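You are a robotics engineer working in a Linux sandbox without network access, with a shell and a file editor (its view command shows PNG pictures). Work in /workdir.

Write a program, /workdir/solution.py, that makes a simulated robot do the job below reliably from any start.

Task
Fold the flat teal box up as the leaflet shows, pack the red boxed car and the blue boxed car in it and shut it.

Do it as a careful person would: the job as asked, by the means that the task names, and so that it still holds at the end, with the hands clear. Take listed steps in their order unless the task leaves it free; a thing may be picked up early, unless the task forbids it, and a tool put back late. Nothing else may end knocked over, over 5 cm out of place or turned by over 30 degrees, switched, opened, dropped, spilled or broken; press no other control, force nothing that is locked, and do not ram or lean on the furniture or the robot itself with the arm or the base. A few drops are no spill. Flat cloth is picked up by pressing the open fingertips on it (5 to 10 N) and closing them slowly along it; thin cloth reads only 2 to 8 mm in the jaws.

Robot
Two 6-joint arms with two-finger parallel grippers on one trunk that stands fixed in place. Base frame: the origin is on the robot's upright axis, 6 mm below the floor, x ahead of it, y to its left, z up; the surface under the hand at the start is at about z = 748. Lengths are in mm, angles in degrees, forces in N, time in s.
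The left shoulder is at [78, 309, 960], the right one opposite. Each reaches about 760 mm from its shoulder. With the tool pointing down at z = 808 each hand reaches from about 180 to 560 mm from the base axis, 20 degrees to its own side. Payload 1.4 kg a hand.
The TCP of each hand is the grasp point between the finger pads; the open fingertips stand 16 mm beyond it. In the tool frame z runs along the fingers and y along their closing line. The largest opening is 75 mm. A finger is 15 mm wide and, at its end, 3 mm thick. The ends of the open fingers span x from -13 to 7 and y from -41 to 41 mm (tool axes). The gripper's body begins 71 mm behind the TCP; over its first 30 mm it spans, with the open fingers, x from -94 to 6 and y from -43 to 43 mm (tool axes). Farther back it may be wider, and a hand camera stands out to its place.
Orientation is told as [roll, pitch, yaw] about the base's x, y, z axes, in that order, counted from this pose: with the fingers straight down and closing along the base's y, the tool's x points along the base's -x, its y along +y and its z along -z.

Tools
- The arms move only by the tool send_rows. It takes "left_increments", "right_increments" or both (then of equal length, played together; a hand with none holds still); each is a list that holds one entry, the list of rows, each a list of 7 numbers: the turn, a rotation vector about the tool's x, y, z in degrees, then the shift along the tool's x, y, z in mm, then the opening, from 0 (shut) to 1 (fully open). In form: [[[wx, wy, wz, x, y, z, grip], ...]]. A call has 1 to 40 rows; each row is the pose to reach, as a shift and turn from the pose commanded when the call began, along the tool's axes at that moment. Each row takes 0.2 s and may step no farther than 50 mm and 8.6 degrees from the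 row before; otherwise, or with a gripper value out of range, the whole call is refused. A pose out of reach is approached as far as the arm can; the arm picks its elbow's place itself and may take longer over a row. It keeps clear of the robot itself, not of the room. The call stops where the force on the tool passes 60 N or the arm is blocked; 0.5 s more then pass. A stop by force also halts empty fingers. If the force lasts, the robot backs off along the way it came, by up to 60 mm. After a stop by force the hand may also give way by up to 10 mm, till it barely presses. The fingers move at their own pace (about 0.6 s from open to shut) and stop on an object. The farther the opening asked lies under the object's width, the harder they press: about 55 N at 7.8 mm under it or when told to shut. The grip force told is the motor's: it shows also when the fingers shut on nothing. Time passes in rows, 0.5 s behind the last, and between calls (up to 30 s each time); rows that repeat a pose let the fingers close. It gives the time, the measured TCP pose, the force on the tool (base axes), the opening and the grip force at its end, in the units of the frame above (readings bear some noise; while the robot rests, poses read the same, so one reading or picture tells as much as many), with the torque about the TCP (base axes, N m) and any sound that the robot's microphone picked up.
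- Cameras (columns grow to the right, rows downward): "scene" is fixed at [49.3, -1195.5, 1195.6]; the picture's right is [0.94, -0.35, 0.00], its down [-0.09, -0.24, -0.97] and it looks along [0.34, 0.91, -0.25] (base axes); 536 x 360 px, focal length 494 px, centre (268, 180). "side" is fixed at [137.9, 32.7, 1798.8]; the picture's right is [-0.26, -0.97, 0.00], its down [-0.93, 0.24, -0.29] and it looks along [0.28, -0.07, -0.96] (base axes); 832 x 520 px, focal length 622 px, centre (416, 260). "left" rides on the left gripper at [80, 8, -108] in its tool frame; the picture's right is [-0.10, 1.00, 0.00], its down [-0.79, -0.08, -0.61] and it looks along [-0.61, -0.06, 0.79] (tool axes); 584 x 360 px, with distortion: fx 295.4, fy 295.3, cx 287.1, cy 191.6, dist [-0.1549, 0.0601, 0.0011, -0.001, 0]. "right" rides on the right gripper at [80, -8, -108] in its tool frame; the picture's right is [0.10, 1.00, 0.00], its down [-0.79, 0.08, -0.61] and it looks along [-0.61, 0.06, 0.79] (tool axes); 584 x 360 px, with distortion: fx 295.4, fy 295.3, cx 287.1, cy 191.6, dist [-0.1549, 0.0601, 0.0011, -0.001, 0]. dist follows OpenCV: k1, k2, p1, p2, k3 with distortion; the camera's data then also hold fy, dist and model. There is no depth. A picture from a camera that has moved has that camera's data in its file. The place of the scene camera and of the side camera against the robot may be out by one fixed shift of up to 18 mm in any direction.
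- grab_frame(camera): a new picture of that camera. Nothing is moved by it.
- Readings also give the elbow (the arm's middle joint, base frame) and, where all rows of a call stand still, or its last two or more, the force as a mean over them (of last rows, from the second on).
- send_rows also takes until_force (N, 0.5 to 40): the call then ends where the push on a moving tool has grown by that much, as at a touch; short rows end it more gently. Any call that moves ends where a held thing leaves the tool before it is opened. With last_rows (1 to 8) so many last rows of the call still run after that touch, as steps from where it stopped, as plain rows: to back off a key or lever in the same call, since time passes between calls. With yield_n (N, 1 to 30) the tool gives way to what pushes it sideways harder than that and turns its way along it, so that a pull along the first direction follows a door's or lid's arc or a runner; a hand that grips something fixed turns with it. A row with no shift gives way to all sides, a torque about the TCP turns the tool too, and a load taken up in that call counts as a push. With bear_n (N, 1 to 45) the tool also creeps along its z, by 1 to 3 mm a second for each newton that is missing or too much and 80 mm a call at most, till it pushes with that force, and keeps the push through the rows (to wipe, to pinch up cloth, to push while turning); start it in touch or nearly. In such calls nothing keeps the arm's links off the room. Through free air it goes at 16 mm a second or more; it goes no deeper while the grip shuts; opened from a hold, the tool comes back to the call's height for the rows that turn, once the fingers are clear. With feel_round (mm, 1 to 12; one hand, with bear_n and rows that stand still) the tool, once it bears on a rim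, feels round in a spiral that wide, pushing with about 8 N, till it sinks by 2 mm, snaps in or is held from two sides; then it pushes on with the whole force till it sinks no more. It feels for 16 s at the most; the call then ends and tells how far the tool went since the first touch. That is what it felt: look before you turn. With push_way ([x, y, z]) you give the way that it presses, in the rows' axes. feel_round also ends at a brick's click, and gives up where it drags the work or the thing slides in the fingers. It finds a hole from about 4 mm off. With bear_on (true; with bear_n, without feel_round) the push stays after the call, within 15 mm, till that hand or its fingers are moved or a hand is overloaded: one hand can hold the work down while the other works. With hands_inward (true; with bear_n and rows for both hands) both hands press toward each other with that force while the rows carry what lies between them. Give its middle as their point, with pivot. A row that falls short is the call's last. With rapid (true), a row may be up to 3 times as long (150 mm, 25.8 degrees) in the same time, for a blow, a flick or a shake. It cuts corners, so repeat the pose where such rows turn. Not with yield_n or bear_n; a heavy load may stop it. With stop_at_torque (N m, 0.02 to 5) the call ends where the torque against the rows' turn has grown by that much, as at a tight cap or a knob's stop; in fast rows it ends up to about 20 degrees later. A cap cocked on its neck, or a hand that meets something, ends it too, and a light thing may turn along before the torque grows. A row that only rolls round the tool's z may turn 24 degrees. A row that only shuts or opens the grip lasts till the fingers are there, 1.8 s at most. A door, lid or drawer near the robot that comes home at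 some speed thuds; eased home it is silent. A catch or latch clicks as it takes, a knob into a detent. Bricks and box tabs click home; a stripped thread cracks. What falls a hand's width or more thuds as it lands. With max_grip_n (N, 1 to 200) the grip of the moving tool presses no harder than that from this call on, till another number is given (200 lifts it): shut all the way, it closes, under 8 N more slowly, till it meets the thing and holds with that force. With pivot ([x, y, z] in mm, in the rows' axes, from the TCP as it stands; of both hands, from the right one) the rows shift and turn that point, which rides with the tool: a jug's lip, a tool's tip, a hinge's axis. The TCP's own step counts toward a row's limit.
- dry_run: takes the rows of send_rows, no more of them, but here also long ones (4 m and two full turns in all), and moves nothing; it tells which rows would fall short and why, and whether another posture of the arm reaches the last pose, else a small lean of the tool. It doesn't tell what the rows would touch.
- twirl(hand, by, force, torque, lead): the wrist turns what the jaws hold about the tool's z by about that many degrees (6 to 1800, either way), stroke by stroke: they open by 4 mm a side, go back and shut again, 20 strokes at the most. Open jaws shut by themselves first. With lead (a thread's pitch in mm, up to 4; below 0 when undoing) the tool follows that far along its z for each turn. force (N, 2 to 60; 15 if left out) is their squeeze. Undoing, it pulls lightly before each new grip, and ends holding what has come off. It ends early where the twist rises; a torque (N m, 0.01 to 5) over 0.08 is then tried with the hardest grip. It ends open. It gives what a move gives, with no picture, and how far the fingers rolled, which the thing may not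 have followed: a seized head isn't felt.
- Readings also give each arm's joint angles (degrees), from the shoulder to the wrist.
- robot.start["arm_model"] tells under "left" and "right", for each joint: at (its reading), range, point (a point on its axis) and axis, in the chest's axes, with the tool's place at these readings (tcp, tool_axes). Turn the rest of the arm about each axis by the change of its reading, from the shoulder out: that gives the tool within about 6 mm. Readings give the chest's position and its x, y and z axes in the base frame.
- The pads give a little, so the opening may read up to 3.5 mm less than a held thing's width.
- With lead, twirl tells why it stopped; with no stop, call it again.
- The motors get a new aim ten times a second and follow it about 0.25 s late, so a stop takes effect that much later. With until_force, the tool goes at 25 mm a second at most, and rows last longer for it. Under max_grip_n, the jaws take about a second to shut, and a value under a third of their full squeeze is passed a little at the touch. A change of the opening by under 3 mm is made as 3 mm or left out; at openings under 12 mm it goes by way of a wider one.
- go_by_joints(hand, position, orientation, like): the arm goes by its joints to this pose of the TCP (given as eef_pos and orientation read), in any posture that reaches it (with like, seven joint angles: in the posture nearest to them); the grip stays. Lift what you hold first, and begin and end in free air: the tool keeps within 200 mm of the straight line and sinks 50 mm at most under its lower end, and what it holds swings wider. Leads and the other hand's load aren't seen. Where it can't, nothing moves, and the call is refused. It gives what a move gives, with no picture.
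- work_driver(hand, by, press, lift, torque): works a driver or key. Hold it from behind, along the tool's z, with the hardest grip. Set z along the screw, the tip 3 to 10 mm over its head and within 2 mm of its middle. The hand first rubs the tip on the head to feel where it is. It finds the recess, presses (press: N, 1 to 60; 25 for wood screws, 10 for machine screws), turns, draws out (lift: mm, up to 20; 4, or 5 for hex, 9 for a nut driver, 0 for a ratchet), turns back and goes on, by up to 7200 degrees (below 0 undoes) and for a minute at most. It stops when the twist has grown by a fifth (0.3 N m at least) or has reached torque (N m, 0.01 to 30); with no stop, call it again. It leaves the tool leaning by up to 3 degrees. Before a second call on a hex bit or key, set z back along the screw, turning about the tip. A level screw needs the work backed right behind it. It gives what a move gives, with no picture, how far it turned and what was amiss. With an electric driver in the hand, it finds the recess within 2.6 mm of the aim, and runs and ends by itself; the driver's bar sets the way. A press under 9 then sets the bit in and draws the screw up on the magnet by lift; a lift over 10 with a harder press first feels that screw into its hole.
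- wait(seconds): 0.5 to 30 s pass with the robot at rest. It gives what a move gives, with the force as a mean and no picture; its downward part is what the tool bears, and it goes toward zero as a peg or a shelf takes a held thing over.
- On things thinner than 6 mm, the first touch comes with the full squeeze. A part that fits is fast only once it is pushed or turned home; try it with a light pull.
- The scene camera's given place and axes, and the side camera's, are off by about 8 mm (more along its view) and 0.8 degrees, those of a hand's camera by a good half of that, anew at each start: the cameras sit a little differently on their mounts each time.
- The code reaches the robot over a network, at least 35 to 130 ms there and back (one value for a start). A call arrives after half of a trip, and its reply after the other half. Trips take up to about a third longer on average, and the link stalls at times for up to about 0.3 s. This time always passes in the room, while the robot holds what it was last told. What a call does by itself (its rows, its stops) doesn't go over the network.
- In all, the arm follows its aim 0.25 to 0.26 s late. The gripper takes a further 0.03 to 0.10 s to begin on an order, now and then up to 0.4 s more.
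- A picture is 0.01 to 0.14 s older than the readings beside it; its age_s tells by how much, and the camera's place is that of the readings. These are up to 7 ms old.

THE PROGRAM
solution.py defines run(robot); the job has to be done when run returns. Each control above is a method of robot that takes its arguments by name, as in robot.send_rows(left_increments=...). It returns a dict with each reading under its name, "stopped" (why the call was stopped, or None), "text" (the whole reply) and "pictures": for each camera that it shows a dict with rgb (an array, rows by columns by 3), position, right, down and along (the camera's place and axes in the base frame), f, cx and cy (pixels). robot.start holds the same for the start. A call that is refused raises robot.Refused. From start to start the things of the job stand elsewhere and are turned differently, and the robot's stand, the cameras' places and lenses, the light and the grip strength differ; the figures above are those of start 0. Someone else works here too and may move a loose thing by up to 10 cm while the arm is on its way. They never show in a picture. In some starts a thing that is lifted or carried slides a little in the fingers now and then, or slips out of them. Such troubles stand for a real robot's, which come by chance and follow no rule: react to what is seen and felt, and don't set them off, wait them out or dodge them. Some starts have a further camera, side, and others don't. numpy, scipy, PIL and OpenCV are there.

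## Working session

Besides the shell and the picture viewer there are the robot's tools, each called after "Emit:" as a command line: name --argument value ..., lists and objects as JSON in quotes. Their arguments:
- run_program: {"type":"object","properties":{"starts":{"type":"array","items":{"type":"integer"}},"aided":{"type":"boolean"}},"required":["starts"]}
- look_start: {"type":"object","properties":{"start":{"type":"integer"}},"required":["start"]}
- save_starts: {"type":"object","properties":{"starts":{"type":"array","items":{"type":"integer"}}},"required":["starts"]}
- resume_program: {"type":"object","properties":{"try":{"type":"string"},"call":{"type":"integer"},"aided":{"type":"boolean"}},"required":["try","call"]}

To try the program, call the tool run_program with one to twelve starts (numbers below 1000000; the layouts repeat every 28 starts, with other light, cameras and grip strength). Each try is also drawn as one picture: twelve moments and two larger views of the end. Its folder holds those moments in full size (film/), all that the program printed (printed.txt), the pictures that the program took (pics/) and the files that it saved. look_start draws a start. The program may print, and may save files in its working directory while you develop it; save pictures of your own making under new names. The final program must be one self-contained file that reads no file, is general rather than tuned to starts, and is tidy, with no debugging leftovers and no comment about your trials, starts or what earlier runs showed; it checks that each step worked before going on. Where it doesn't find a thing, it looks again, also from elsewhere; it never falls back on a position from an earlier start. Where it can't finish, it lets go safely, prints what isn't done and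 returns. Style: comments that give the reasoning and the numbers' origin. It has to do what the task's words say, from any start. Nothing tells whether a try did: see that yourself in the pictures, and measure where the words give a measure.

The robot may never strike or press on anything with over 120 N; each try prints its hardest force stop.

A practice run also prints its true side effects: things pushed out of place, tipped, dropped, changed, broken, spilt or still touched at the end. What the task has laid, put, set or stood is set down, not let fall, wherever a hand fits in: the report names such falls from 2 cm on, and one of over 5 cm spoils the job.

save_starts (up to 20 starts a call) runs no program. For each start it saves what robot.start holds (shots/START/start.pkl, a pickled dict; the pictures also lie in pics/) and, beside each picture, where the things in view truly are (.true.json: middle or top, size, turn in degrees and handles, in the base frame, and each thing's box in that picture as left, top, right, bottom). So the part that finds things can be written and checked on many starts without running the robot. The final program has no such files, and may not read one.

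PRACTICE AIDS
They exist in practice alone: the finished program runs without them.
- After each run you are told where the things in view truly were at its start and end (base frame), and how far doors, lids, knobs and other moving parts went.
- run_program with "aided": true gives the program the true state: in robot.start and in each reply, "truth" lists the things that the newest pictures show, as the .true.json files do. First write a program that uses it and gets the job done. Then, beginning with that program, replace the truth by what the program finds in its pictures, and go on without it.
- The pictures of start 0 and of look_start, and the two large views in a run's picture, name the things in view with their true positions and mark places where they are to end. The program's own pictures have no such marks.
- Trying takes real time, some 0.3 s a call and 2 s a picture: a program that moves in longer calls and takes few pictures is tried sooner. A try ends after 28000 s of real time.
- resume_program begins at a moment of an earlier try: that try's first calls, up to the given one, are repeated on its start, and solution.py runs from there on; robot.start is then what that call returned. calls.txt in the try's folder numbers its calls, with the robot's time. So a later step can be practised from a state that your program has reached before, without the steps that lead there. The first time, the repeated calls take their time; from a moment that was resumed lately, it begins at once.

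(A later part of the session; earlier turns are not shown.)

```bash
cd /workdir && ls -la && wc -l *.py && cat lib0.py
```

```text
total 17980
drwxr-xr-x  8 agent agent     4096 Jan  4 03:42 .
drwxr-xr-x 22 root  root      4096 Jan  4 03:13 ..
drwxr-xr-x  2 agent agent     4096 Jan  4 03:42 __pycache__
-rw-r--r--  1 agent agent 18316928 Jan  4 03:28 avg.npy
-rw-r--r--  1 agent agent     1268 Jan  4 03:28 avg.py
-rw-r--r--  1 agent agent      877 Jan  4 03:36 cal1.py
-rw-r--r--  1 agent agent     2440 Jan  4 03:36 cal2.py
-rw-r--r--  1 agent agent     2586 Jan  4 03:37 cal3.py
-rw-r--r--  1 agent agent     1953 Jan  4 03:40 cal4.py
-rw-r--r--  1 agent agent     7202 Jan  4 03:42 core.py
-rw-r--r--  1 agent agent     5690 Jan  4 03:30 lib0.py
-rw-r--r--  1 agent agent      750 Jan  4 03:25 mont.py
drwxr-xr-x  2 agent agent     4096 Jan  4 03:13 pics
drwxr-xr-x 12 agent agent     4096 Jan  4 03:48 runs
drwxr-xr-x 30 agent agent     4096 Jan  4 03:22 shots
-rw-r--r--  1 agent agent     1117 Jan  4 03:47 solution.py
drwxr-xr-x  3 agent agent     4096 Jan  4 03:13 start0
-rw-r--r--  1 agent agent     1059 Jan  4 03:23 tab.py
-rw-r--r--  1 agent agent     2924 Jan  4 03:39 tips.py
drwxr-xr-x  2 agent agent     4096 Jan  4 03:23 v
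-rw-r--r--  1 agent agent     7554 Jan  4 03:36 vis0.py
   24 avg.py
   15 cal1.py
   35 cal2.py
   38 cal3.py
   29 cal4.py
  119 core.py
   98 lib0.py
   15 mont.py
   20 solution.py
   19 tab.py
   45 tips.py
  133 vis0.py
  590 total
import numpy as np, pickle
from scipy.spatial.transform import Rotation as Rot
R0=np.diag([-1.,1,-1])
def rpy(r,p,y): return Rot.from_euler('xyz',[r,p,y],degrees=True).as_matrix()@R0
def torpy(R): return Rot.from_matrix(R@R0).as_euler('xyz',degrees=True)
class Bot:
    def __init__(s,robot):
        s.r=robot; s.last=robot.start; s.log=[]
        s.cmd={h:s.meas(h) for h in('left','right')}
        s.grip={h:s.last[h+'_grip_width']/75 for h in('left','right')}
    def meas(s,h): return np.array(s.last[h+'_eef_pos'],float),rpy(*s.last[h+'_orientation'])
    def rows(s,h,poses):
        p0,R0_=s.cmd[h]
        return [[*map(float,Rot.from_matrix(R0_.T@R).as_rotvec(degrees=True)),*map(float,R0_.T@(p-p0)),float(g)] for p,R,g in poses]
    def move(s,step=30,rstep=7,hold=0,kw={},**t):
        n=1
        for h,(p,R,g) in t.items():
            p0,Ra=s.cmd[h]
            n=max(n,int(np.ceil(np.linalg.norm(np.array(p)-p0)/step)),int(np.ceil(np.degrees(Rot.from_matrix(Ra.T@R).magnitude())/rstep)))
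        P={}
        for h,(p,R,g) in t.items():
            p0,Ra=s.cmd[h]; w=Rot.from_matrix(Ra.T@R).as_rotvec()
            P[h]=[(p0+(np.array(p)-p0)*min(1,k/n),Ra@Rot.from_rotvec(w*min(1,k/n)).as_matrix(),g) for k in range(1,n+1+hold)]
        return s.play(P,**kw)
    def play(s,P,**kw):
        N=len(next(iter(P.values())))
        for i in range(0,N,40):
            s.last=s.r.send_rows(**{h+'_increments':[s.rows(h,q[i:i+40])] for h,q in P.items()},**kw)
            for h,q in P.items():
                p,R,g=q[i:i+40][-1]; s.cmd[h]=(p,R); s.grip[h]=g
            s.log.append({k:v for k,v in s.last.items() if k!='pictures'})
            if s.last['stopped']: print('STOP',s.last['stopped']); break
        return s.last
    def rep(s,h,tag=''):
        p,R=s.meas(h); pc,Rc=s.cmd[h]
        print(tag,h,'t',s.last['t'],'p',p,'err',np.round(p-pc,1),'rerr',np.round(Rot.from_matrix(R@Rc.T).as_rotvec(degrees=True),1),'F',s.last[h+'_ft_force'],'w',s.last[h+'_grip_width'])
def rotv(a,deg):
    a=np.array(a,float); return Rot.from_rotvec(a/np.linalg.norm(a)*np.radians(deg)).as_matrix()
class Kin:
    def __init__(s,start,h):
        m=start['arm_model'][h]; s.idx=[0,1,3,4,5,6]
        s.at=np.array(m['at'])[s.idx]; s.rng=np.array(m['range'])[s.idx]
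        s.pt=np.array(m['point'])[s.idx]+start['chest position']; ax=np.array(m['axis'])[s.idx]; s.ax=ax/np.linalg.norm(ax,axis=1)[:,None]
        s.tcp=np.array(m['tcp'])+start['chest position']; s.R=Rot.from_matrix(np.array(m['tool_axes']).T).as_matrix()
    def fk(s,q,full=False):
        R=np.eye(3);t=np.zeros(3);P=[];A=[]
        for i in range(6):
            P.append(R@s.pt[i]+t);A.append(R@s.ax[i])
            a=s.ax[i];th=np.radians(q[i]-s.at[i]);K=np.array([[0,-a[2],a[1]],[a[2],0,-a[0]],[-a[1],a[0],0]])
            Ri=np.eye(3)+np.sin(th)*K+(1-np.cos(th))*K@K
            t=R@(s.pt[i]-Ri@s.pt[i])+t;R=R@Ri
        p=R@s.tcp+t
        return (p,R@s.R,np.array(P),np.array(A)) if full else (p,R@s.R)
    def jac(s,q):
        p,R,P,A=s.fk(q,True); return np.vstack([np.cross(A,p-P).T,A.T])
    def ik(s,p,R,q=None):
        q=np.array([0,30,90,60,90,0.]) if q is None else np.array(q,float)
        for it in range(60):
            pp,RR,P,A=s.fk(q,True)
            e=np.r_[p-pp,200*Rot.from_matrix(R@RR.T).as_rotvec()]
            if np.linalg.norm(e)<0.05: break
            J=np.vstack([np.cross(A,pp-P).T,200*A.T])
            d=np.degrees(np.linalg.solve(J.T@J+25*np.eye(6),J.T@e))
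            q=q+d*min(1,20/np.abs(d).max())
        return q,np.linalg.norm(e),np.minimum(q-s.rng[:,0],s.rng[:,1]-q).min()
import cv2
def project(c,P):
    P=np.asarray(P,float)-c['position']
    z=P@c['along']; x=P@c['right']/z; y=P@c['down']/z
    if 'dist' in c:
        k1,k2,p1,p2,k3=c['dist']; r=np.minimum(x*x+y*y,3); d=1+k1*r+k2*r*r
        x,y=x*d+2*p1*x*y+p2*(r+2*x*x),y*d+p1*(r+2*y*y)+2*p2*x*y
    return np.stack([c['f']*x+c['cx'],c.get('fy',c['f'])*y+c['cy']],-1)
def rectify(c,o,ex,ey,xr,yr,k=4,grid=10):
    X,Y=np.meshgrid(np.arange(xr[0],xr[1],1/k),np.arange(yr[0],yr[1],1/k))
    uv=project(c,np.array(o)+X[...,None]*np.array(ex)+Y[...,None]*np.array(ey)).astype(np.float32)
    im=cv2.remap(np.ascontiguousarray(c['rgb'][:,:,::-1]),uv[...,0]-.5,uv[...,1]-.5,cv2.INTER_CUBIC)
    if grid:
        o2=im.copy()
        for x in range(int(np.ceil(xr[0]/grid))*grid,xr[1],grid):
            cv2.line(o2,(int((x-xr[0])*k),0),(int((x-xr[0])*k),9999),(0,255,255) if x%50 else (0,0,255),1)
            if x%20==0: cv2.putText(im,str(x),(int((x-xr[0])*k)+1,10),0,.35,(0,255,0),1);cv2.putText(o2,str(x),(int((x-xr[0])*k)+1,10),0,.35,(0,255,0),1)
        for y in range(int(np.ceil(yr[0]/grid))*grid,yr[1],grid):
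            cv2.line(o2,(0,int((y-yr[0])*k)),(9999,int((y-yr[0])*k)),(0,255,255) if y%50 else (0,0,255),1)
            if y%20==0: cv2.putText(im,str(y),(0,int((y-yr[0])*k)),0,.35,(0,255,0),1);cv2.putText(o2,str(y),(0,int((y-yr[0])*k)),0,.35,(0,255,0),1)
        im=cv2.addWeighted(im,.75,o2,.25,0)
    return im
SHORT={'left side':'LS','right side':'RS','left front ear':'LFE','right front ear':'RFE','left back ear':'LBE','right back ear':'RBE','front wall':'FW','wall top':'WT','inner wall':'IW','back wall':'BW','lid':'LID','left lid wing':'LW','right lid wing':'RW','lid flap':'FL'}
def truth(r):
    o={}
    for t in r.get('truth',[]):
        n=t['name']
        if n=='flat teal box': o['box']=[*t['centre'],t['yaw']+90,t['tilt']]
        elif n[14:] in SHORT and abs(t['now'])>0.4: o[SHORT[n[14:]]]=t['now']
    return o
def boxframe(r):
    t=[t for t in r['truth'] if t['name']=='flat teal box'][0]
    return np.array([*t['centre'][:2],t['centre'][2]-1.5]),rotv([0,0,1],t['yaw']+90)
```

```bash
cd /workdir && cat vis0.py tips.py
```

```text
from lib0 import *
from scipy.ndimage import map_coordinates
def mirror(half): return half+[(u,-v) for u,v in half[::-1]]
def flip(poly): return [(u,-v) for u,v in poly[::-1]]
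SIDE=[(-66.5,76.5),(66.5,76.5),(66.5,120),(-66.5,120)]
FE=[(-65.6,80),(-65.6,118.2),(-102,118.2),(-121,108),(-121,80)]
BE=[(65.6,80),(116.3,80),(116.3,108),(98,118),(65.6,118)]
WING=[(120,71.8),(234,71.8),(222,106.8),(157,106.8),(145,100.5),(135,94),(126,85.5),(121.5,79)]
PANELS={
 'base':(None,None,None,mirror([(69,76.5),(-69,76.5)])),
 'LS':('base',(0,76.5),(1,0),SIDE),'RS':('base',(0,-76.5),(-1,0),flip(SIDE)),
 'LFE':('LS',(-65.6,0),(0,1),FE),'RFE':('RS',(-65.6,0),(0,1),flip(FE)),
 'LBE':('LS',(65.6,0),(0,-1),BE),'RBE':('RS',(65.6,0),(0,-1),flip(BE)),
 'FW':('base',(-69,0),(0,1),mirror([(-69,77.3),(-111.9,77.3)])),
 'WT':('FW',(-111.9,0),(0,1),mirror([(-111.9,74),(-118.8,74)])),
 'IW':('WT',(-118.8,0),(0,1),mirror([(-118.8,74),(-160.3,71.5),(-160.3,59.5),(-163.2,59.5),(-163.2,25.5),(-160.3,25.5)])),
 'BW':('base',(69.2,0),(0,-1),mirror([(112.1,76.5),(69.2,76.5)])),
 'LID':('BW',(112.1,0),(0,-1),mirror([(240.5,72.3),(112.1,72.3)])),
 'LW':('LID',(0,71.8),(1,0),WING),'RW':('LID',(0,-71.8),(-1,0),flip(WING)),
 'FL':('LID',(240.5,0),(0,-1),mirror([(276.3,55),(240.5,67)])),
}
def frames(ang):
    F={'base':(np.eye(3),np.zeros(3))}
    for n,(par,pv,ax,_) in PANELS.items():
        if par:
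            R=rotv([*ax,0],ang.get(n,0)); c=np.array([*pv,1.5]); Rp,tp=F[par]
            F[n]=(Rp@R,Rp@(c-R@c)+tp)
    return F
def inpoly(P,poly):
    poly=np.asarray(poly,float); x,y=P[:,0,None],P[:,1,None]; a=poly; b=np.roll(poly,-1,0)
    with np.errstate(all='ignore'):
        c=((a[:,1]>y)!=(b[:,1]>y))&(x<(b[:,0]-a[:,0])*(y-a[:,1])/(b[:,1]-a[:,1])+a[:,0])
    return c.sum(1)%2==1
def edge_samples(step=3.):
    out=[]
    for n,(_,_,_,poly) in PANELS.items():
        p=np.array(poly,float); area=np.sum(p[:,0]*np.roll(p[:,1],-1)-p[:,1]*np.roll(p[:,0],-1))
        for i,(a,b) in enumerate(zip(p,np.roll(p,-1,0))):
            L=np.linalg.norm(b-a)
            if L<5: continue
            t=(b-a)/L; nn=np.array([t[1],-t[0]])*np.sign(area); k=max(1,int((L-3)/step))
            for s in (np.arange(k)+.5)/k*(L-3)+1.5:
                q=a+t*s; o=(q+nn*1.0)[None]
                if any(inpoly(o,PANELS[m][3])[0] for m in PANELS): continue
                out.append((n,q,t,nn,i))
    return out
ES=edge_samples()
E_N=np.array([e[0] for e in ES]);E_P=np.array([e[1] for e in ES]);E_T=np.array([e[2] for e in ES]);E_O=np.array([e[3] for e in ES]);E_I=np.array([e[4] for e in ES])
def teal(rgb):
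    f=rgb.astype(np.float32); return (f[...,1]+f[...,2]-2*f[...,0])/(f.sum(2)+40)
def hit(F,eye,P,skip=None):
    """first panel crossing along eye->P (param t) """
    T=np.full(len(P),np.inf)
    for n,(R,t) in F.items():
        e=(eye-t)@R; q=(P-t)@R
        with np.errstate(all='ignore'): s=(1.5-e[2])/(q[:,2]-e[2])
        m=(s>0)&inpoly((e+(q-e)*s[:,None])[:,:2],PANELS[n][3])
        if skip is not None: m&=skip!=n
        T=np.where(m,np.minimum(T,s),T)
    return T
def campose(c): return np.array([c['right'],c['down'],c['along']]).T,np.array(c['position'],float)
def proj(c,Rc,pc,P): return project({**c,'position':pc,'right':Rc[:,0],'down':Rc[:,1],'along':Rc[:,2]},P)
def finger_mask(c,h,w,grow=5):
    Rc=np.array([[-.1,1,0],[-.79,-.08,-.61],[-.61,-.06,.79]]).T*[[1],[1],[1]]; pc=np.array([80,8,-108.])
    if h=='right': Rc=np.array([[.1,1,0],[-.79,.08,-.61],[-.61,.06,.79]]).T; pc=np.array([80,-8,-108.])
    m=np.zeros(c['rgb'].shape[:2],np.uint8)
    for s in(-1,1):
        P=np.array([(x,s*(w/2+y),z) for z,x0,t in((17,-7,3),(-20,-42,12),(-58,-94,29)) for x in(x0,7) for y in(0,t)],float)
        cv2.fillConvexPoly(m,cv2.convexHull(proj(c,Rc,pc,P).astype(np.int32)),1)
    m[295:]=1
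    return cv2.dilate(m,np.ones((2*grow+1,)*2,np.uint8))
def coarse(c,Rc,pc,ang,mask,reach=45):
    t=teal(c['rgb']); T=np.clip((t-0.08)/0.08,-1,1)*(mask==0); F=frames(ang); best=None
    T=cv2.copyMakeBorder(cv2.resize(T.astype(np.float32),None,fx=.5,fy=.5,interpolation=cv2.INTER_AREA),*[reach//2]*4,cv2.BORDER_CONSTANT,value=0)
    for roll in (-6,-3,0,3,6):
        R=Rc@rotv([0,0,1],roll); m=np.zeros((c['rgb'].shape[0]//2,c['rgb'].shape[1]//2),np.uint8)
        for n,(Rp,tp) in F.items():
            p=np.array(PANELS[n][3],float); p=np.concatenate([np.linspace(a,b,4,endpoint=False) for a,b in zip(p,np.roll(p,-1,0))])
            P=np.c_[p,np.full(len(p),1.5)]@Rp.T+tp
            if ((P-pc)@R[:,2]).min()<10: continue
            cv2.fillPoly(m,[(proj(c,R,pc,P)/2).round().astype(np.int32)],1)
        k=m.astype(np.float32); k=k-cv2.GaussianBlur(k,(0,0),6)
        S=cv2.matchTemplate(T,k,cv2.TM_CCORR); _,v,_,loc=cv2.minMaxLoc(S)
        if best is None or v>best[0]: best=(v,R,2*(np.array(loc)-reach//2))
    _,R,d=best
    return R@Rot.from_rotvec([d[1]/c['f'],-d[0]/c['f'],0]).as_matrix()
def model_points(ang,eye,sel=None):
    F=frames(ang); P=np.zeros((len(ES),3));Tn=P.copy();O=P.copy()
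    for n,(R,t) in F.items():
        m=E_N==n; e=(eye-t)@R
        facing=np.sum((e[:2]-E_P[m])*E_O[m],1)>0
        z=np.where(facing==(e[2]>1.5),ZB,3-ZB) if 0 else np.where(facing,ZB,3.) if e[2]>1.5 else np.where(facing,3-ZB,0.)
        P[m]=np.c_[E_P[m],z]@R.T+t; Tn[m]=E_T[m]@R[:,:2].T; O[m]=E_O[m]@R[:,:2].T
    return F,P,Tn,O
ZB=1.5
def measure(c,t,Rc,pc,ang,mask,rng):
    F,P,Tn,O=model_points(ang,pc)
    uv=proj(c,Rc,pc,P); d=proj(c,Rc,pc,P+Tn)-uv; n=np.c_[d[:,1],-d[:,0]]; n/=np.linalg.norm(n,axis=1)[:,None]+1e-9
    n*=np.sign(np.sum(n*(proj(c,Rc,pc,P+O)-uv),1))[:,None]
    H,W=t.shape; ok=((P-pc)@Rc[:,2]>20)&(uv[:,0]>4)&(uv[:,0]<W-5)&(uv[:,1]>4)&(uv[:,1]<H-5)
    ok[ok]&=mask[uv[ok,1].astype(int),uv[ok,0].astype(int)]==0
    dist=np.linalg.norm(P-pc,axis=1)
    ok&=hit(F,pc,P,E_N)>1-4/dist
    for k in(2.5,5,8): ok&=np.isinf(hit(F,pc,P+O*k))
    i=np.where(ok)[0]; s=np.arange(-rng-1.5,rng+1.6,.5)
    q=uv[i,None]+n[i,None]*s[None,:,None]
    pr=map_coordinates(t,[q[...,1]-.5,q[...,0]-.5],order=1,mode='nearest')
    g=pr[:,:-4]-pr[:,4:]; sg=s[2:-2]
    g=g*(pr[:,:-4]>0.03)
    j=np.argmax((g*np.exp(-.5*(sg/rng)**2))[:,1:-1],1)+1; r=np.arange(len(i)); a,b,cc=g[r,j-1],g[r,j],g[r,j+1]
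    off=sg[j]+.5*np.clip(.5*(a-cc)/np.minimum(a-2*b+cc,-1e-6),-1,1)
    good=b>0.1
    return i[good],(uv[i]+n[i]*off[:,None])[good],n[i][good],len(i)
def fit(c,Rc,pc,ang,mask,ranges=(14,8,4,2.5,2.5)):
    t=teal(c['rgb']); R0_,p0=Rc,pc
    for rng in ranges:
        i,tg,n,nv=measure(c,t,Rc,pc,ang,mask,rng)
        P=model_points(ang,pc)[1][i]
        for it in range(4):
            def res(x): return np.sum((proj(c,Rc@Rot.from_rotvec(x[:3]).as_matrix(),pc+x[3:],P)-tg)*n,1)
            r=res(np.zeros(6)); h=[1e-4]*3+[1e-2]*3; J=np.array([(res(np.eye(6)[k]*h[k])-r)/h[k] for k in range(6)]).T
            w=1/(1+(r/(rng/5))**2)
            A=J.T@(J*w[:,None])+np.diag([100]*3+[.002]*3)
            x=-np.linalg.solve(A,J.T@(w*r)); Rc=Rc@Rot.from_rotvec(x[:3]).as_matrix(); pc=pc+x[3:]
    return Rc,pc,dict(i=i,r=r,tg=tg,n=n,nv=nv,A=A,P=P)
def draw(c,Rc,pc,ang,info=None,k=2,mask=None):
    im=cv2.resize(c['rgb'][:,:,::-1],None,fx=k,fy=k,interpolation=cv2.INTER_CUBIC)
    for u in proj(c,Rc,pc,model_points(ang,pc)[1]): cv2.circle(im,tuple((u*k).clip(-1e4,1e4).astype(int)),1,(0,0,255),-1)
    if info:
        for u in info['tg']: cv2.circle(im,tuple((u*k).astype(int)),1,(255,255,255),-1)
    if mask is not None:
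        cs,_=cv2.findContours(cv2.resize(mask,None,fx=k,fy=k),0,1); cv2.drawContours(im,cs,-1,(255,0,255),1)
    return im
from vis0 import *
from scipy.optimize import least_squares
np.set_printoptions(precision=2,suppress=True,linewidth=170)
def mount(h):
    s=1 if h=='left' else -1
    return Rot.from_euler('xyz',[-37.76,0,90+5.59*s],degrees=True).as_matrix(),np.array([80,8.*s,-108])
def finger_pts(s,par,w=75):
    xf,xb,t0,t1,xb1,t2,xb2,x2=par
    return np.array([(x,s*(w/2+y),z) for z,x0,x1,t in((16,xb,xf,t0),(0,xb1,xf+(x2-xf)*.5,t1),(-12,xb2,x2,t2)) for x in(x0,x1) for y in(0,t)],float)
PAR=[4,-3,2.2,5,-20,8.5,-32,5]
def sil(c,Rm,pm,s,par):
    uv=proj(c,Rm,pm,finger_pts(s,par)); hull=cv2.convexHull(uv.astype(np.float32))[:,0].astype(float); return uv,hull
def find_tip(G,c,h,s):
    Rm,pm=mount(h); uv,hull=sil(c,Rm,pm,s,PAR); apex=uv[2:4].mean(0)
    k=4; m=np.zeros((34*k,44*k),np.uint8); o=np.floor(apex)-[22,10]
    cv2.fillConvexPoly(m,((hull-o)*k*16-8).round().astype(np.int32),1,shift=4)
    T=-cv2.resize(m.astype(np.float32),(44,34),interpolation=cv2.INTER_AREA)
    r=28; x0,y0=o.astype(int); S=cv2.matchTemplate(G[y0-r:y0+34+r,x0-r:x0+44+r],T,cv2.TM_CCOEFF_NORMED)
    S=cv2.resize(S,None,fx=8,fy=8,interpolation=cv2.INTER_CUBIC); _,v,_,l=cv2.minMaxLoc(S)
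    d=(np.array(l)+.5)/8-.5-r
    return apex+d,v,hull+d
if __name__=='__main__':
  out={'left':[],'right':[]}; ims=[]
  for s in range(28):
    d=pickle.load(open(f'shots/{s}/start.pkl','rb'))
    for h in out:
        c=d['pictures'][h]; G=np.minimum(c['rgb'].max(2),130).astype(np.float32)
        t=[find_tip(G,c,h,sg) for sg in(-1,1)]
        if min(x[1] for x in t)>.75:
            Rm,pm=mount(h); P=np.array([finger_pts(sg,PAR)[2:4].mean(0) for sg in(-1,1)])
            r=least_squares(lambda x:np.r_[(proj(c,Rm@Rot.from_rotvec(x[3:],degrees=True).as_matrix(),pm+x[:3],P)-[t[0][0],t[1][0]]).ravel()/.3,x[:3]/4,x[3:]/.4],np.zeros(6))
            out[h].append(r.x)
  for h in out: a=np.array(out[h]); print(h,len(a),a.mean(0),a.std(0))
  for s in (6,20):
    st,P=pickle.load(open(f'runs/007_start{s}/pics.pkl','rb'))
    for h in('right','left'):
        C=[c for hh,c,l,_ in P if hh==h and l[h+'_grip_width']>74]; c=C[0]
        m=np.percentile(np.array([c['rgb'] for c in C]),70,axis=0).astype(np.uint8); G=np.minimum(m.max(2),130).astype(np.float32)
        t=[find_tip(G,c,h,sg) for sg in(-1,1)]; Rm,pm=mount(h); Pp=np.array([finger_pts(sg,PAR)[2:4].mean(0) for sg in(-1,1)])
        r=least_squares(lambda x:np.r_[(proj(c,Rm@Rot.from_rotvec(x[3:],degrees=True).as_matrix(),pm+x[:3],Pp)-[t[0][0],t[1][0]]).ravel()/.3,x[:3]/4,x[3:]/.4],np.zeros(6))
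        print(s,h,t[0][1],t[1][1],'in cam axes',Rm.T@r.x[:3],r.x[3:])
        for a,_,hull in t:
            x0,y0=(a-[22,10]).astype(int); im=cv2.resize(m[y0:y0+44,x0:x0+44,::-1],None,fx=8,fy=8,interpolation=cv2.INTER_CUBIC)
            cv2.polylines(im,[((hull-[x0,y0])*8).astype(np.int32)],True,(0,0,255)); ims.append(im)
  cv2.imwrite('v/a.png',np.vstack([np.hstack(ims[:4]),np.hstack(ims[4:])]))
```

```bash
cd /workdir && cat core.py solution.py mont.py
```

```text
from vis0 import *
from tips import mount,find_tip,finger_pts,PAR
from scipy.optimize import least_squares
import os
np.set_printoptions(precision=1,suppress=True,linewidth=170)
def rv(w): return Rot.from_rotvec(w,degrees=True).as_matrix()
def unrv(R): return Rot.from_matrix(R).as_rotvec(degrees=True)
def grav(K,q):
    p,R,P,A=K.fk(q,True)
    ms=[(1.0,(P[1]+P[2])/2,1),(1.0,(P[2]+P[3])/2,2),(0.4,(P[3]+P[4])/2,3),(0.4,P[5],4),(0.8,p+R@[-40,0,-85],5)]
    return np.array([sum(A[j]@np.cross(c-P[j],[0,0,-9.81*m]) for m,c,k in ms if k>=j) for j in range(6)])/1000
QM=np.array([25,40,95,45,90,0.]); GM=np.array([0,7,4,1,0,0.])
SIG=np.r_[1.5,1.5,1.5,4,2,4, .5,1,.5,.5,.5,.2, 1e-3,.08,.1,.4,.6,.1, 4,4,4,.4,.4,.4]
TIP=np.array([0,0,16.])
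class Hand:
    def __init__(s,start,h):
        s.h=h; s.sg=1 if h=='left' else -1; s.K=Kin(start,h); s.x=np.zeros(24); s.q=s.K.at.copy(); s.read(start)
        s.cmd=s.raw; s.qc=s.q.copy(); s.grip=min(1,s.w/75); s.aim=s.pose()
    def read(s,r):
        h=s.h; s.raw=np.array(r[h+'_eef_pos'],float),rpy(*r[h+'_orientation']); s.w=r[h+'_grip_width']; s.F=np.array(r[h+'_ft_force'])
        s.q=s.K.ik(*s.raw,np.array(r[h+'_joint angles'])[s.K.idx])[0]
    def feat(s,q): return np.radians(q-QM),grav(s.K,q)-GM*np.sign(grav(s.K,QM))
    def dq(s,q,x=None,f=None):
        x=s.x if x is None else x; e,g=s.feat(q) if f is None else f
        return x[:6]+x[6:12]*e+x[12:18]*g
    def pose(s,q=None,x=None,f=None):
        q=s.q if q is None else q; return s.K.fk(q+s.dq(q,x,f))
    def mnt(s,x=None):
        x=s.x if x is None else x; Rm,pm=mount(s.h); return Rm@rv(x[21:24]),pm+x[18:21]
    def cam(s,q=None,x=None,f=None):
        p,R=s.pose(q,x,f); Rm,pm=s.mnt(x); return R@Rm,p+R@pm
    def solve(s,p,R,q0):
        qt,e,_=s.K.ik(p,R,q0+s.dq(q0)); q=qt-s.dq(qt); q=qt-s.dq(q)
        return q,e,np.minimum(q-s.K.rng[:,0],s.K.rng[:,1]-q).min()
def lerp(a,b,step,rstep):
    w=unrv(a[1].T@b[1]); n=max(1,int(np.ceil(np.linalg.norm(b[0]-a[0])/step)),int(np.ceil(np.linalg.norm(w)/rstep)))
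    return n,w
class Rig:
    def __init__(s,robot):
        s.r=robot; s.last=robot.start; s.H={h:Hand(robot.start,h) for h in('left','right')}; s.L=s.H['left'];s.R=s.H['right']; s.n=0; s.ang={}; s.pics=[]
        s.box={}
    def __getstate__(s): return {k:v for k,v in s.__dict__.items() if k not in('r','pics','last')}
    def save(s,name): pickle.dump(s,open(f'state_{name}.pkl','wb')); print('saved',name,'call',s.n)
    @staticmethod
    def load(robot,path):
        s=pickle.load(open(path,'rb')); s.r=robot; s.last=robot.start; s.pics=[]; return s
    def play(s,P,**kw):
        N=len(next(iter(P.values())))
        for i in range(0,N,40):
            rows={};new={}
            for h,path in P.items():
                H=s.H[h]; q=H.qc; p0,Ra=H.cmd; rr=[]
                for p,R,g in path[i:i+40]:
                    q,e,m=H.solve(p,R,q)
                    if e>1 or m<1: raise RuntimeError(f'reach {h} {p} {torpy(R)} {q} {e} {m}')
                    pc,Rc=H.K.fk(q); rr.append([*map(float,unrv(Ra.T@Rc)),*map(float,Ra.T@(pc-p0)),float(np.clip(g,0,1))])
                rows[h+'_increments']=[rr]; new[h]=((pc,Rc),q,(p,R),g)
            s.last=s.r.send_rows(**rows,**kw); s.n+=1
            for h,v in new.items(): H=s.H[h]; H.cmd,H.qc,H.aim,H.grip=v
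            for H in s.H.values(): H.read(s.last)
            note=[l for l in s.last['text'].split('\n') if not l.startswith(('left','right','chest','t:'))]
            if note: print('NOTE',s.n,note)
    def move(s,step=30,rstep=7,hold=0,kw={},**T):
        # each target: (p,R,g) or list of them
        T={h:(t if isinstance(t,list) else [t]) for h,t in T.items()}; M=max(map(len,T.values())); P={h:[] for h in T}
        cur={h:(*s.H[h].aim,s.H[h].grip) for h in T}
        for k in range(M):
            nx={h:t[min(k,len(t)-1)] for h,t in T.items()}; n=max(lerp(cur[h],nx[h],step,rstep)[0] for h in T)
            for h in T:
                a,b=cur[h],nx[h]; w=unrv(a[1].T@b[1])
                P[h]+=[(a[0]+(b[0]-a[0])*j/n,a[1]@rv(w*j/n),a[2]+(b[2]-a[2])*j/n) for j in range(1,n+1)]
            cur=nx
        for h in T: P[h]+=[P[h][-1]]*hold
        s.play(P,**kw)
    def grab(s,c):
        r=s.r.grab_frame(camera=c); s.n+=1; s.tr=r; return r['pictures'][c]
    def at(s,h,uvz,R,pt=TIP,g=0):
        o,B=s.box[h]; R=B@R; return (o+B@np.array(uvz,float)-R@np.array(pt,float),R,g)
    def rel(s,h,pt=TIP):
        o,B=s.box[h]; p,R=s.H[h].pose(); return B.T@(p+R@np.array(pt,float)-o)
    def sight(s,h,wide=False):
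        H=s.H[h]; c=s.grab(h); o,B=s.box[h]; Rw,pw=H.cam(); Rc,pc=B.T@Rw,B.T@(pw-o); m=finger_mask(c,h,H.w,8)
        if wide: Rc=coarse(c,Rc,pc,s.ang,m)
        R2,p2,inf=fit(c,Rc,pc,s.ang,m)
        return dict(h=h,c=c,q=H.q.copy(),R=R2,p=p2,A=inf['A'],n=int(np.sum(abs(inf['r'])<1)),nv=inf['nv'],f=H.feat(H.q))
    def calibrate(s,views):
        tips={}
        for h,H in s.H.items():
            C=[v['c'] for v in views if v['h']==h]; m=np.percentile(np.array([c['rgb'] for c in C]),70,axis=0)
            G=np.minimum(m.max(2),130).astype(np.float32); tips[h]=np.array([find_tip(G,C[0],h,sg)[0] for sg in(-1,1)]),C[0]
        AP=np.array([finger_pts(sg,PAR,76.4)[2:4].mean(0) for sg in(-1,1)]); o0,B0=s.box['left']; lever=np.array([0,-20,145.])
        def res(x,rep=False):
            X={'left':x[:24],'right':x[24:48]}; o=o0+x[48:51]; B=B0@rv([0,0,x[51]]); out=[]
            for v in views:
                Rw,pw=s.H[v['h']].cam(v['q'],X[v['h']],v['f']); Rc,pc=B.T@Rw,B.T@(pw-o)
                out.append(np.r_[unrv(v['R'].T@Rc)/.2,(pc+Rc@lever-v['p']-v['R']@lever)/.8])
            if rep: return np.array(out)*np.r_[[.2]*3,[.8]*3]
            for h,H in s.H.items(): out+=[X[h]/SIG,(proj(tips[h][1],*H.mnt(X[h]),AP)-tips[h][0]).ravel()/.3]
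            return np.concatenate(out)
        x=least_squares(res,np.zeros(52),max_nfev=10).x
        s.L.x,s.R.x=x[:24],x[24:48]; b=(o0+x[48:51],B0@rv([0,0,x[51]])); s.box={'left':b,'right':b}
        for H in s.H.values(): H.aim=H.pose(H.qc)
        e=res(x,True); print('cal',e.std(0).round(2),'box',b[0],unrv(b[1])[2].round(2),s.L.x[:6],s.R.x[:6],s.L.x[18:21],s.R.x[18:21])
    def survey(s):
        o,B=s.box['left']; views=[]
        park={'left':(np.array([300,280,950.]),rpy(0,-10,-20),1),'right':(np.array([300,-280,950.]),rpy(0,-10,20),1)}
        s.move(**park)
        for h,H in s.H.items():
            sg=H.sg
            for roll,pitch,yaw,z,u,v in((0,0,20,150,0,0),(25,-15,10,90,20,0),(35,10,-10,60,-20,20),(0,-30,60,70,0,0),(0,10,90,80,30,0),(-10,-5,45,60,-60,0),(15,-20,0,60,60,0)):
                R=rpy(-sg*roll,pitch,-sg*yaw); aim=o+B@[u,sg*v,0]; d=R@[-.5,0,.86]; p=aim+d/d[2]*(z+115)-R@[80,0,-108]
                q,e,m=H.solve(p,R,H.qc)
                if e>1 or m<6: print('skip',h,roll,pitch,yaw); continue
                s.move(**{h:(p,R,1)},hold=1); views.append(s.sight(h,True))
            s.move(**{h:[(H.aim[0]*[1,1,0]+[0,0,900],rpy(0,-20,-sg*20),1),park[h]]})
        s.calibrate(views)
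    def look(s,h,wide=False):
        v=s.sight(h,wide); Rw,pw=s.H[h].cam(); B=Rw@v['R'].T; o=pw-B@v['p']; o0,B0=s.box[h]
        print('look',h,v['n'],v['nv'],'d',B0.T@(o-o0),unrv(B0.T@B)); return o,B
import sys; sys.path.insert(0,'/workdir')
from core import *
def run(robot):
    b=Rig.load(robot,'/workdir/runs/009_start6/state_down.pkl')
    G=.25; lo=(0,-G*37.5,16)
    def T(tag,h='right',pt=lo): t=truth(b.last); print(tag,b.rel(h,pt),b.H[h].F,t.pop('box',[0,0])[:2],t)
    RL=rpy(-35,0,0)
    b.move(left=b.at('left',(0,50,20),RL),right=b.at('right',(0,-135,20),rpy(15,0,0),lo,G),step=10,hold=3)
    b.move(left=b.at('left',(0,-45,20),RL),step=15)
    b.move(left=b.at('left',(0,-45,-30),RL),step=5); T('hold','left',TIP)
    for th,push in((15,35),):
        RR=rpy(th,0,0); print('---',th,push)
        b.move(right=b.at('right',(0,-128,15),RR,lo,G),step=10)
        b.move(right=b.at('right',(0,-128,-3),RR,lo,G),step=4);T('down')
        b.move(right=b.at('right',(0,-120+push,-3),RR,lo,G),step=3);T('push')
        for z in(4,10,16,22,28,34,40):
            b.move(right=b.at('right',(0,-120+push+max(0,z-16)*.5,z),RR,lo,G),step=2);T(f'z{z}')
        b.grab('right'); b.grab('scene')
        b.move(right=b.at('right',(0,-135,30),RR,lo,G),step=10); T('back')
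        if truth(b.last).get('RS',0)>8: break
import sys,cv2,numpy as np
# mont.py out scale cols files...
out,sc,cols=sys.argv[1],float(sys.argv[2]),int(sys.argv[3])
ims=[]
for f in sys.argv[4:]:
    crop=None
    if ':' in f: f,c=f.split(':'); crop=list(map(int,c.split(',')))
    im=cv2.imread(f)
    if crop: im=im[crop[1]:crop[3],crop[0]:crop[2]]
    im=cv2.resize(im,None,fx=sc,fy=sc,interpolation=cv2.INTER_CUBIC if sc>1 else cv2.INTER_AREA)
    cv2.putText(im,f.split('/')[-1][:-4],(3,14),0,0.5,(0,0,255),1); ims.append(im)
H=max(i.shape[0] for i in ims);W=max(i.shape[1] for i in ims)
ims=[cv2.copyMakeBorder(i,0,H-i.shape[0],0,W-i.shape[1],0) for i in ims]
while len(ims)%cols: ims.append(ims[0]*0)
cv2.imwrite(out,np.vstack([np.hstack(ims[i:i+cols]) for i in range(0,len(ims),cols)]))
```

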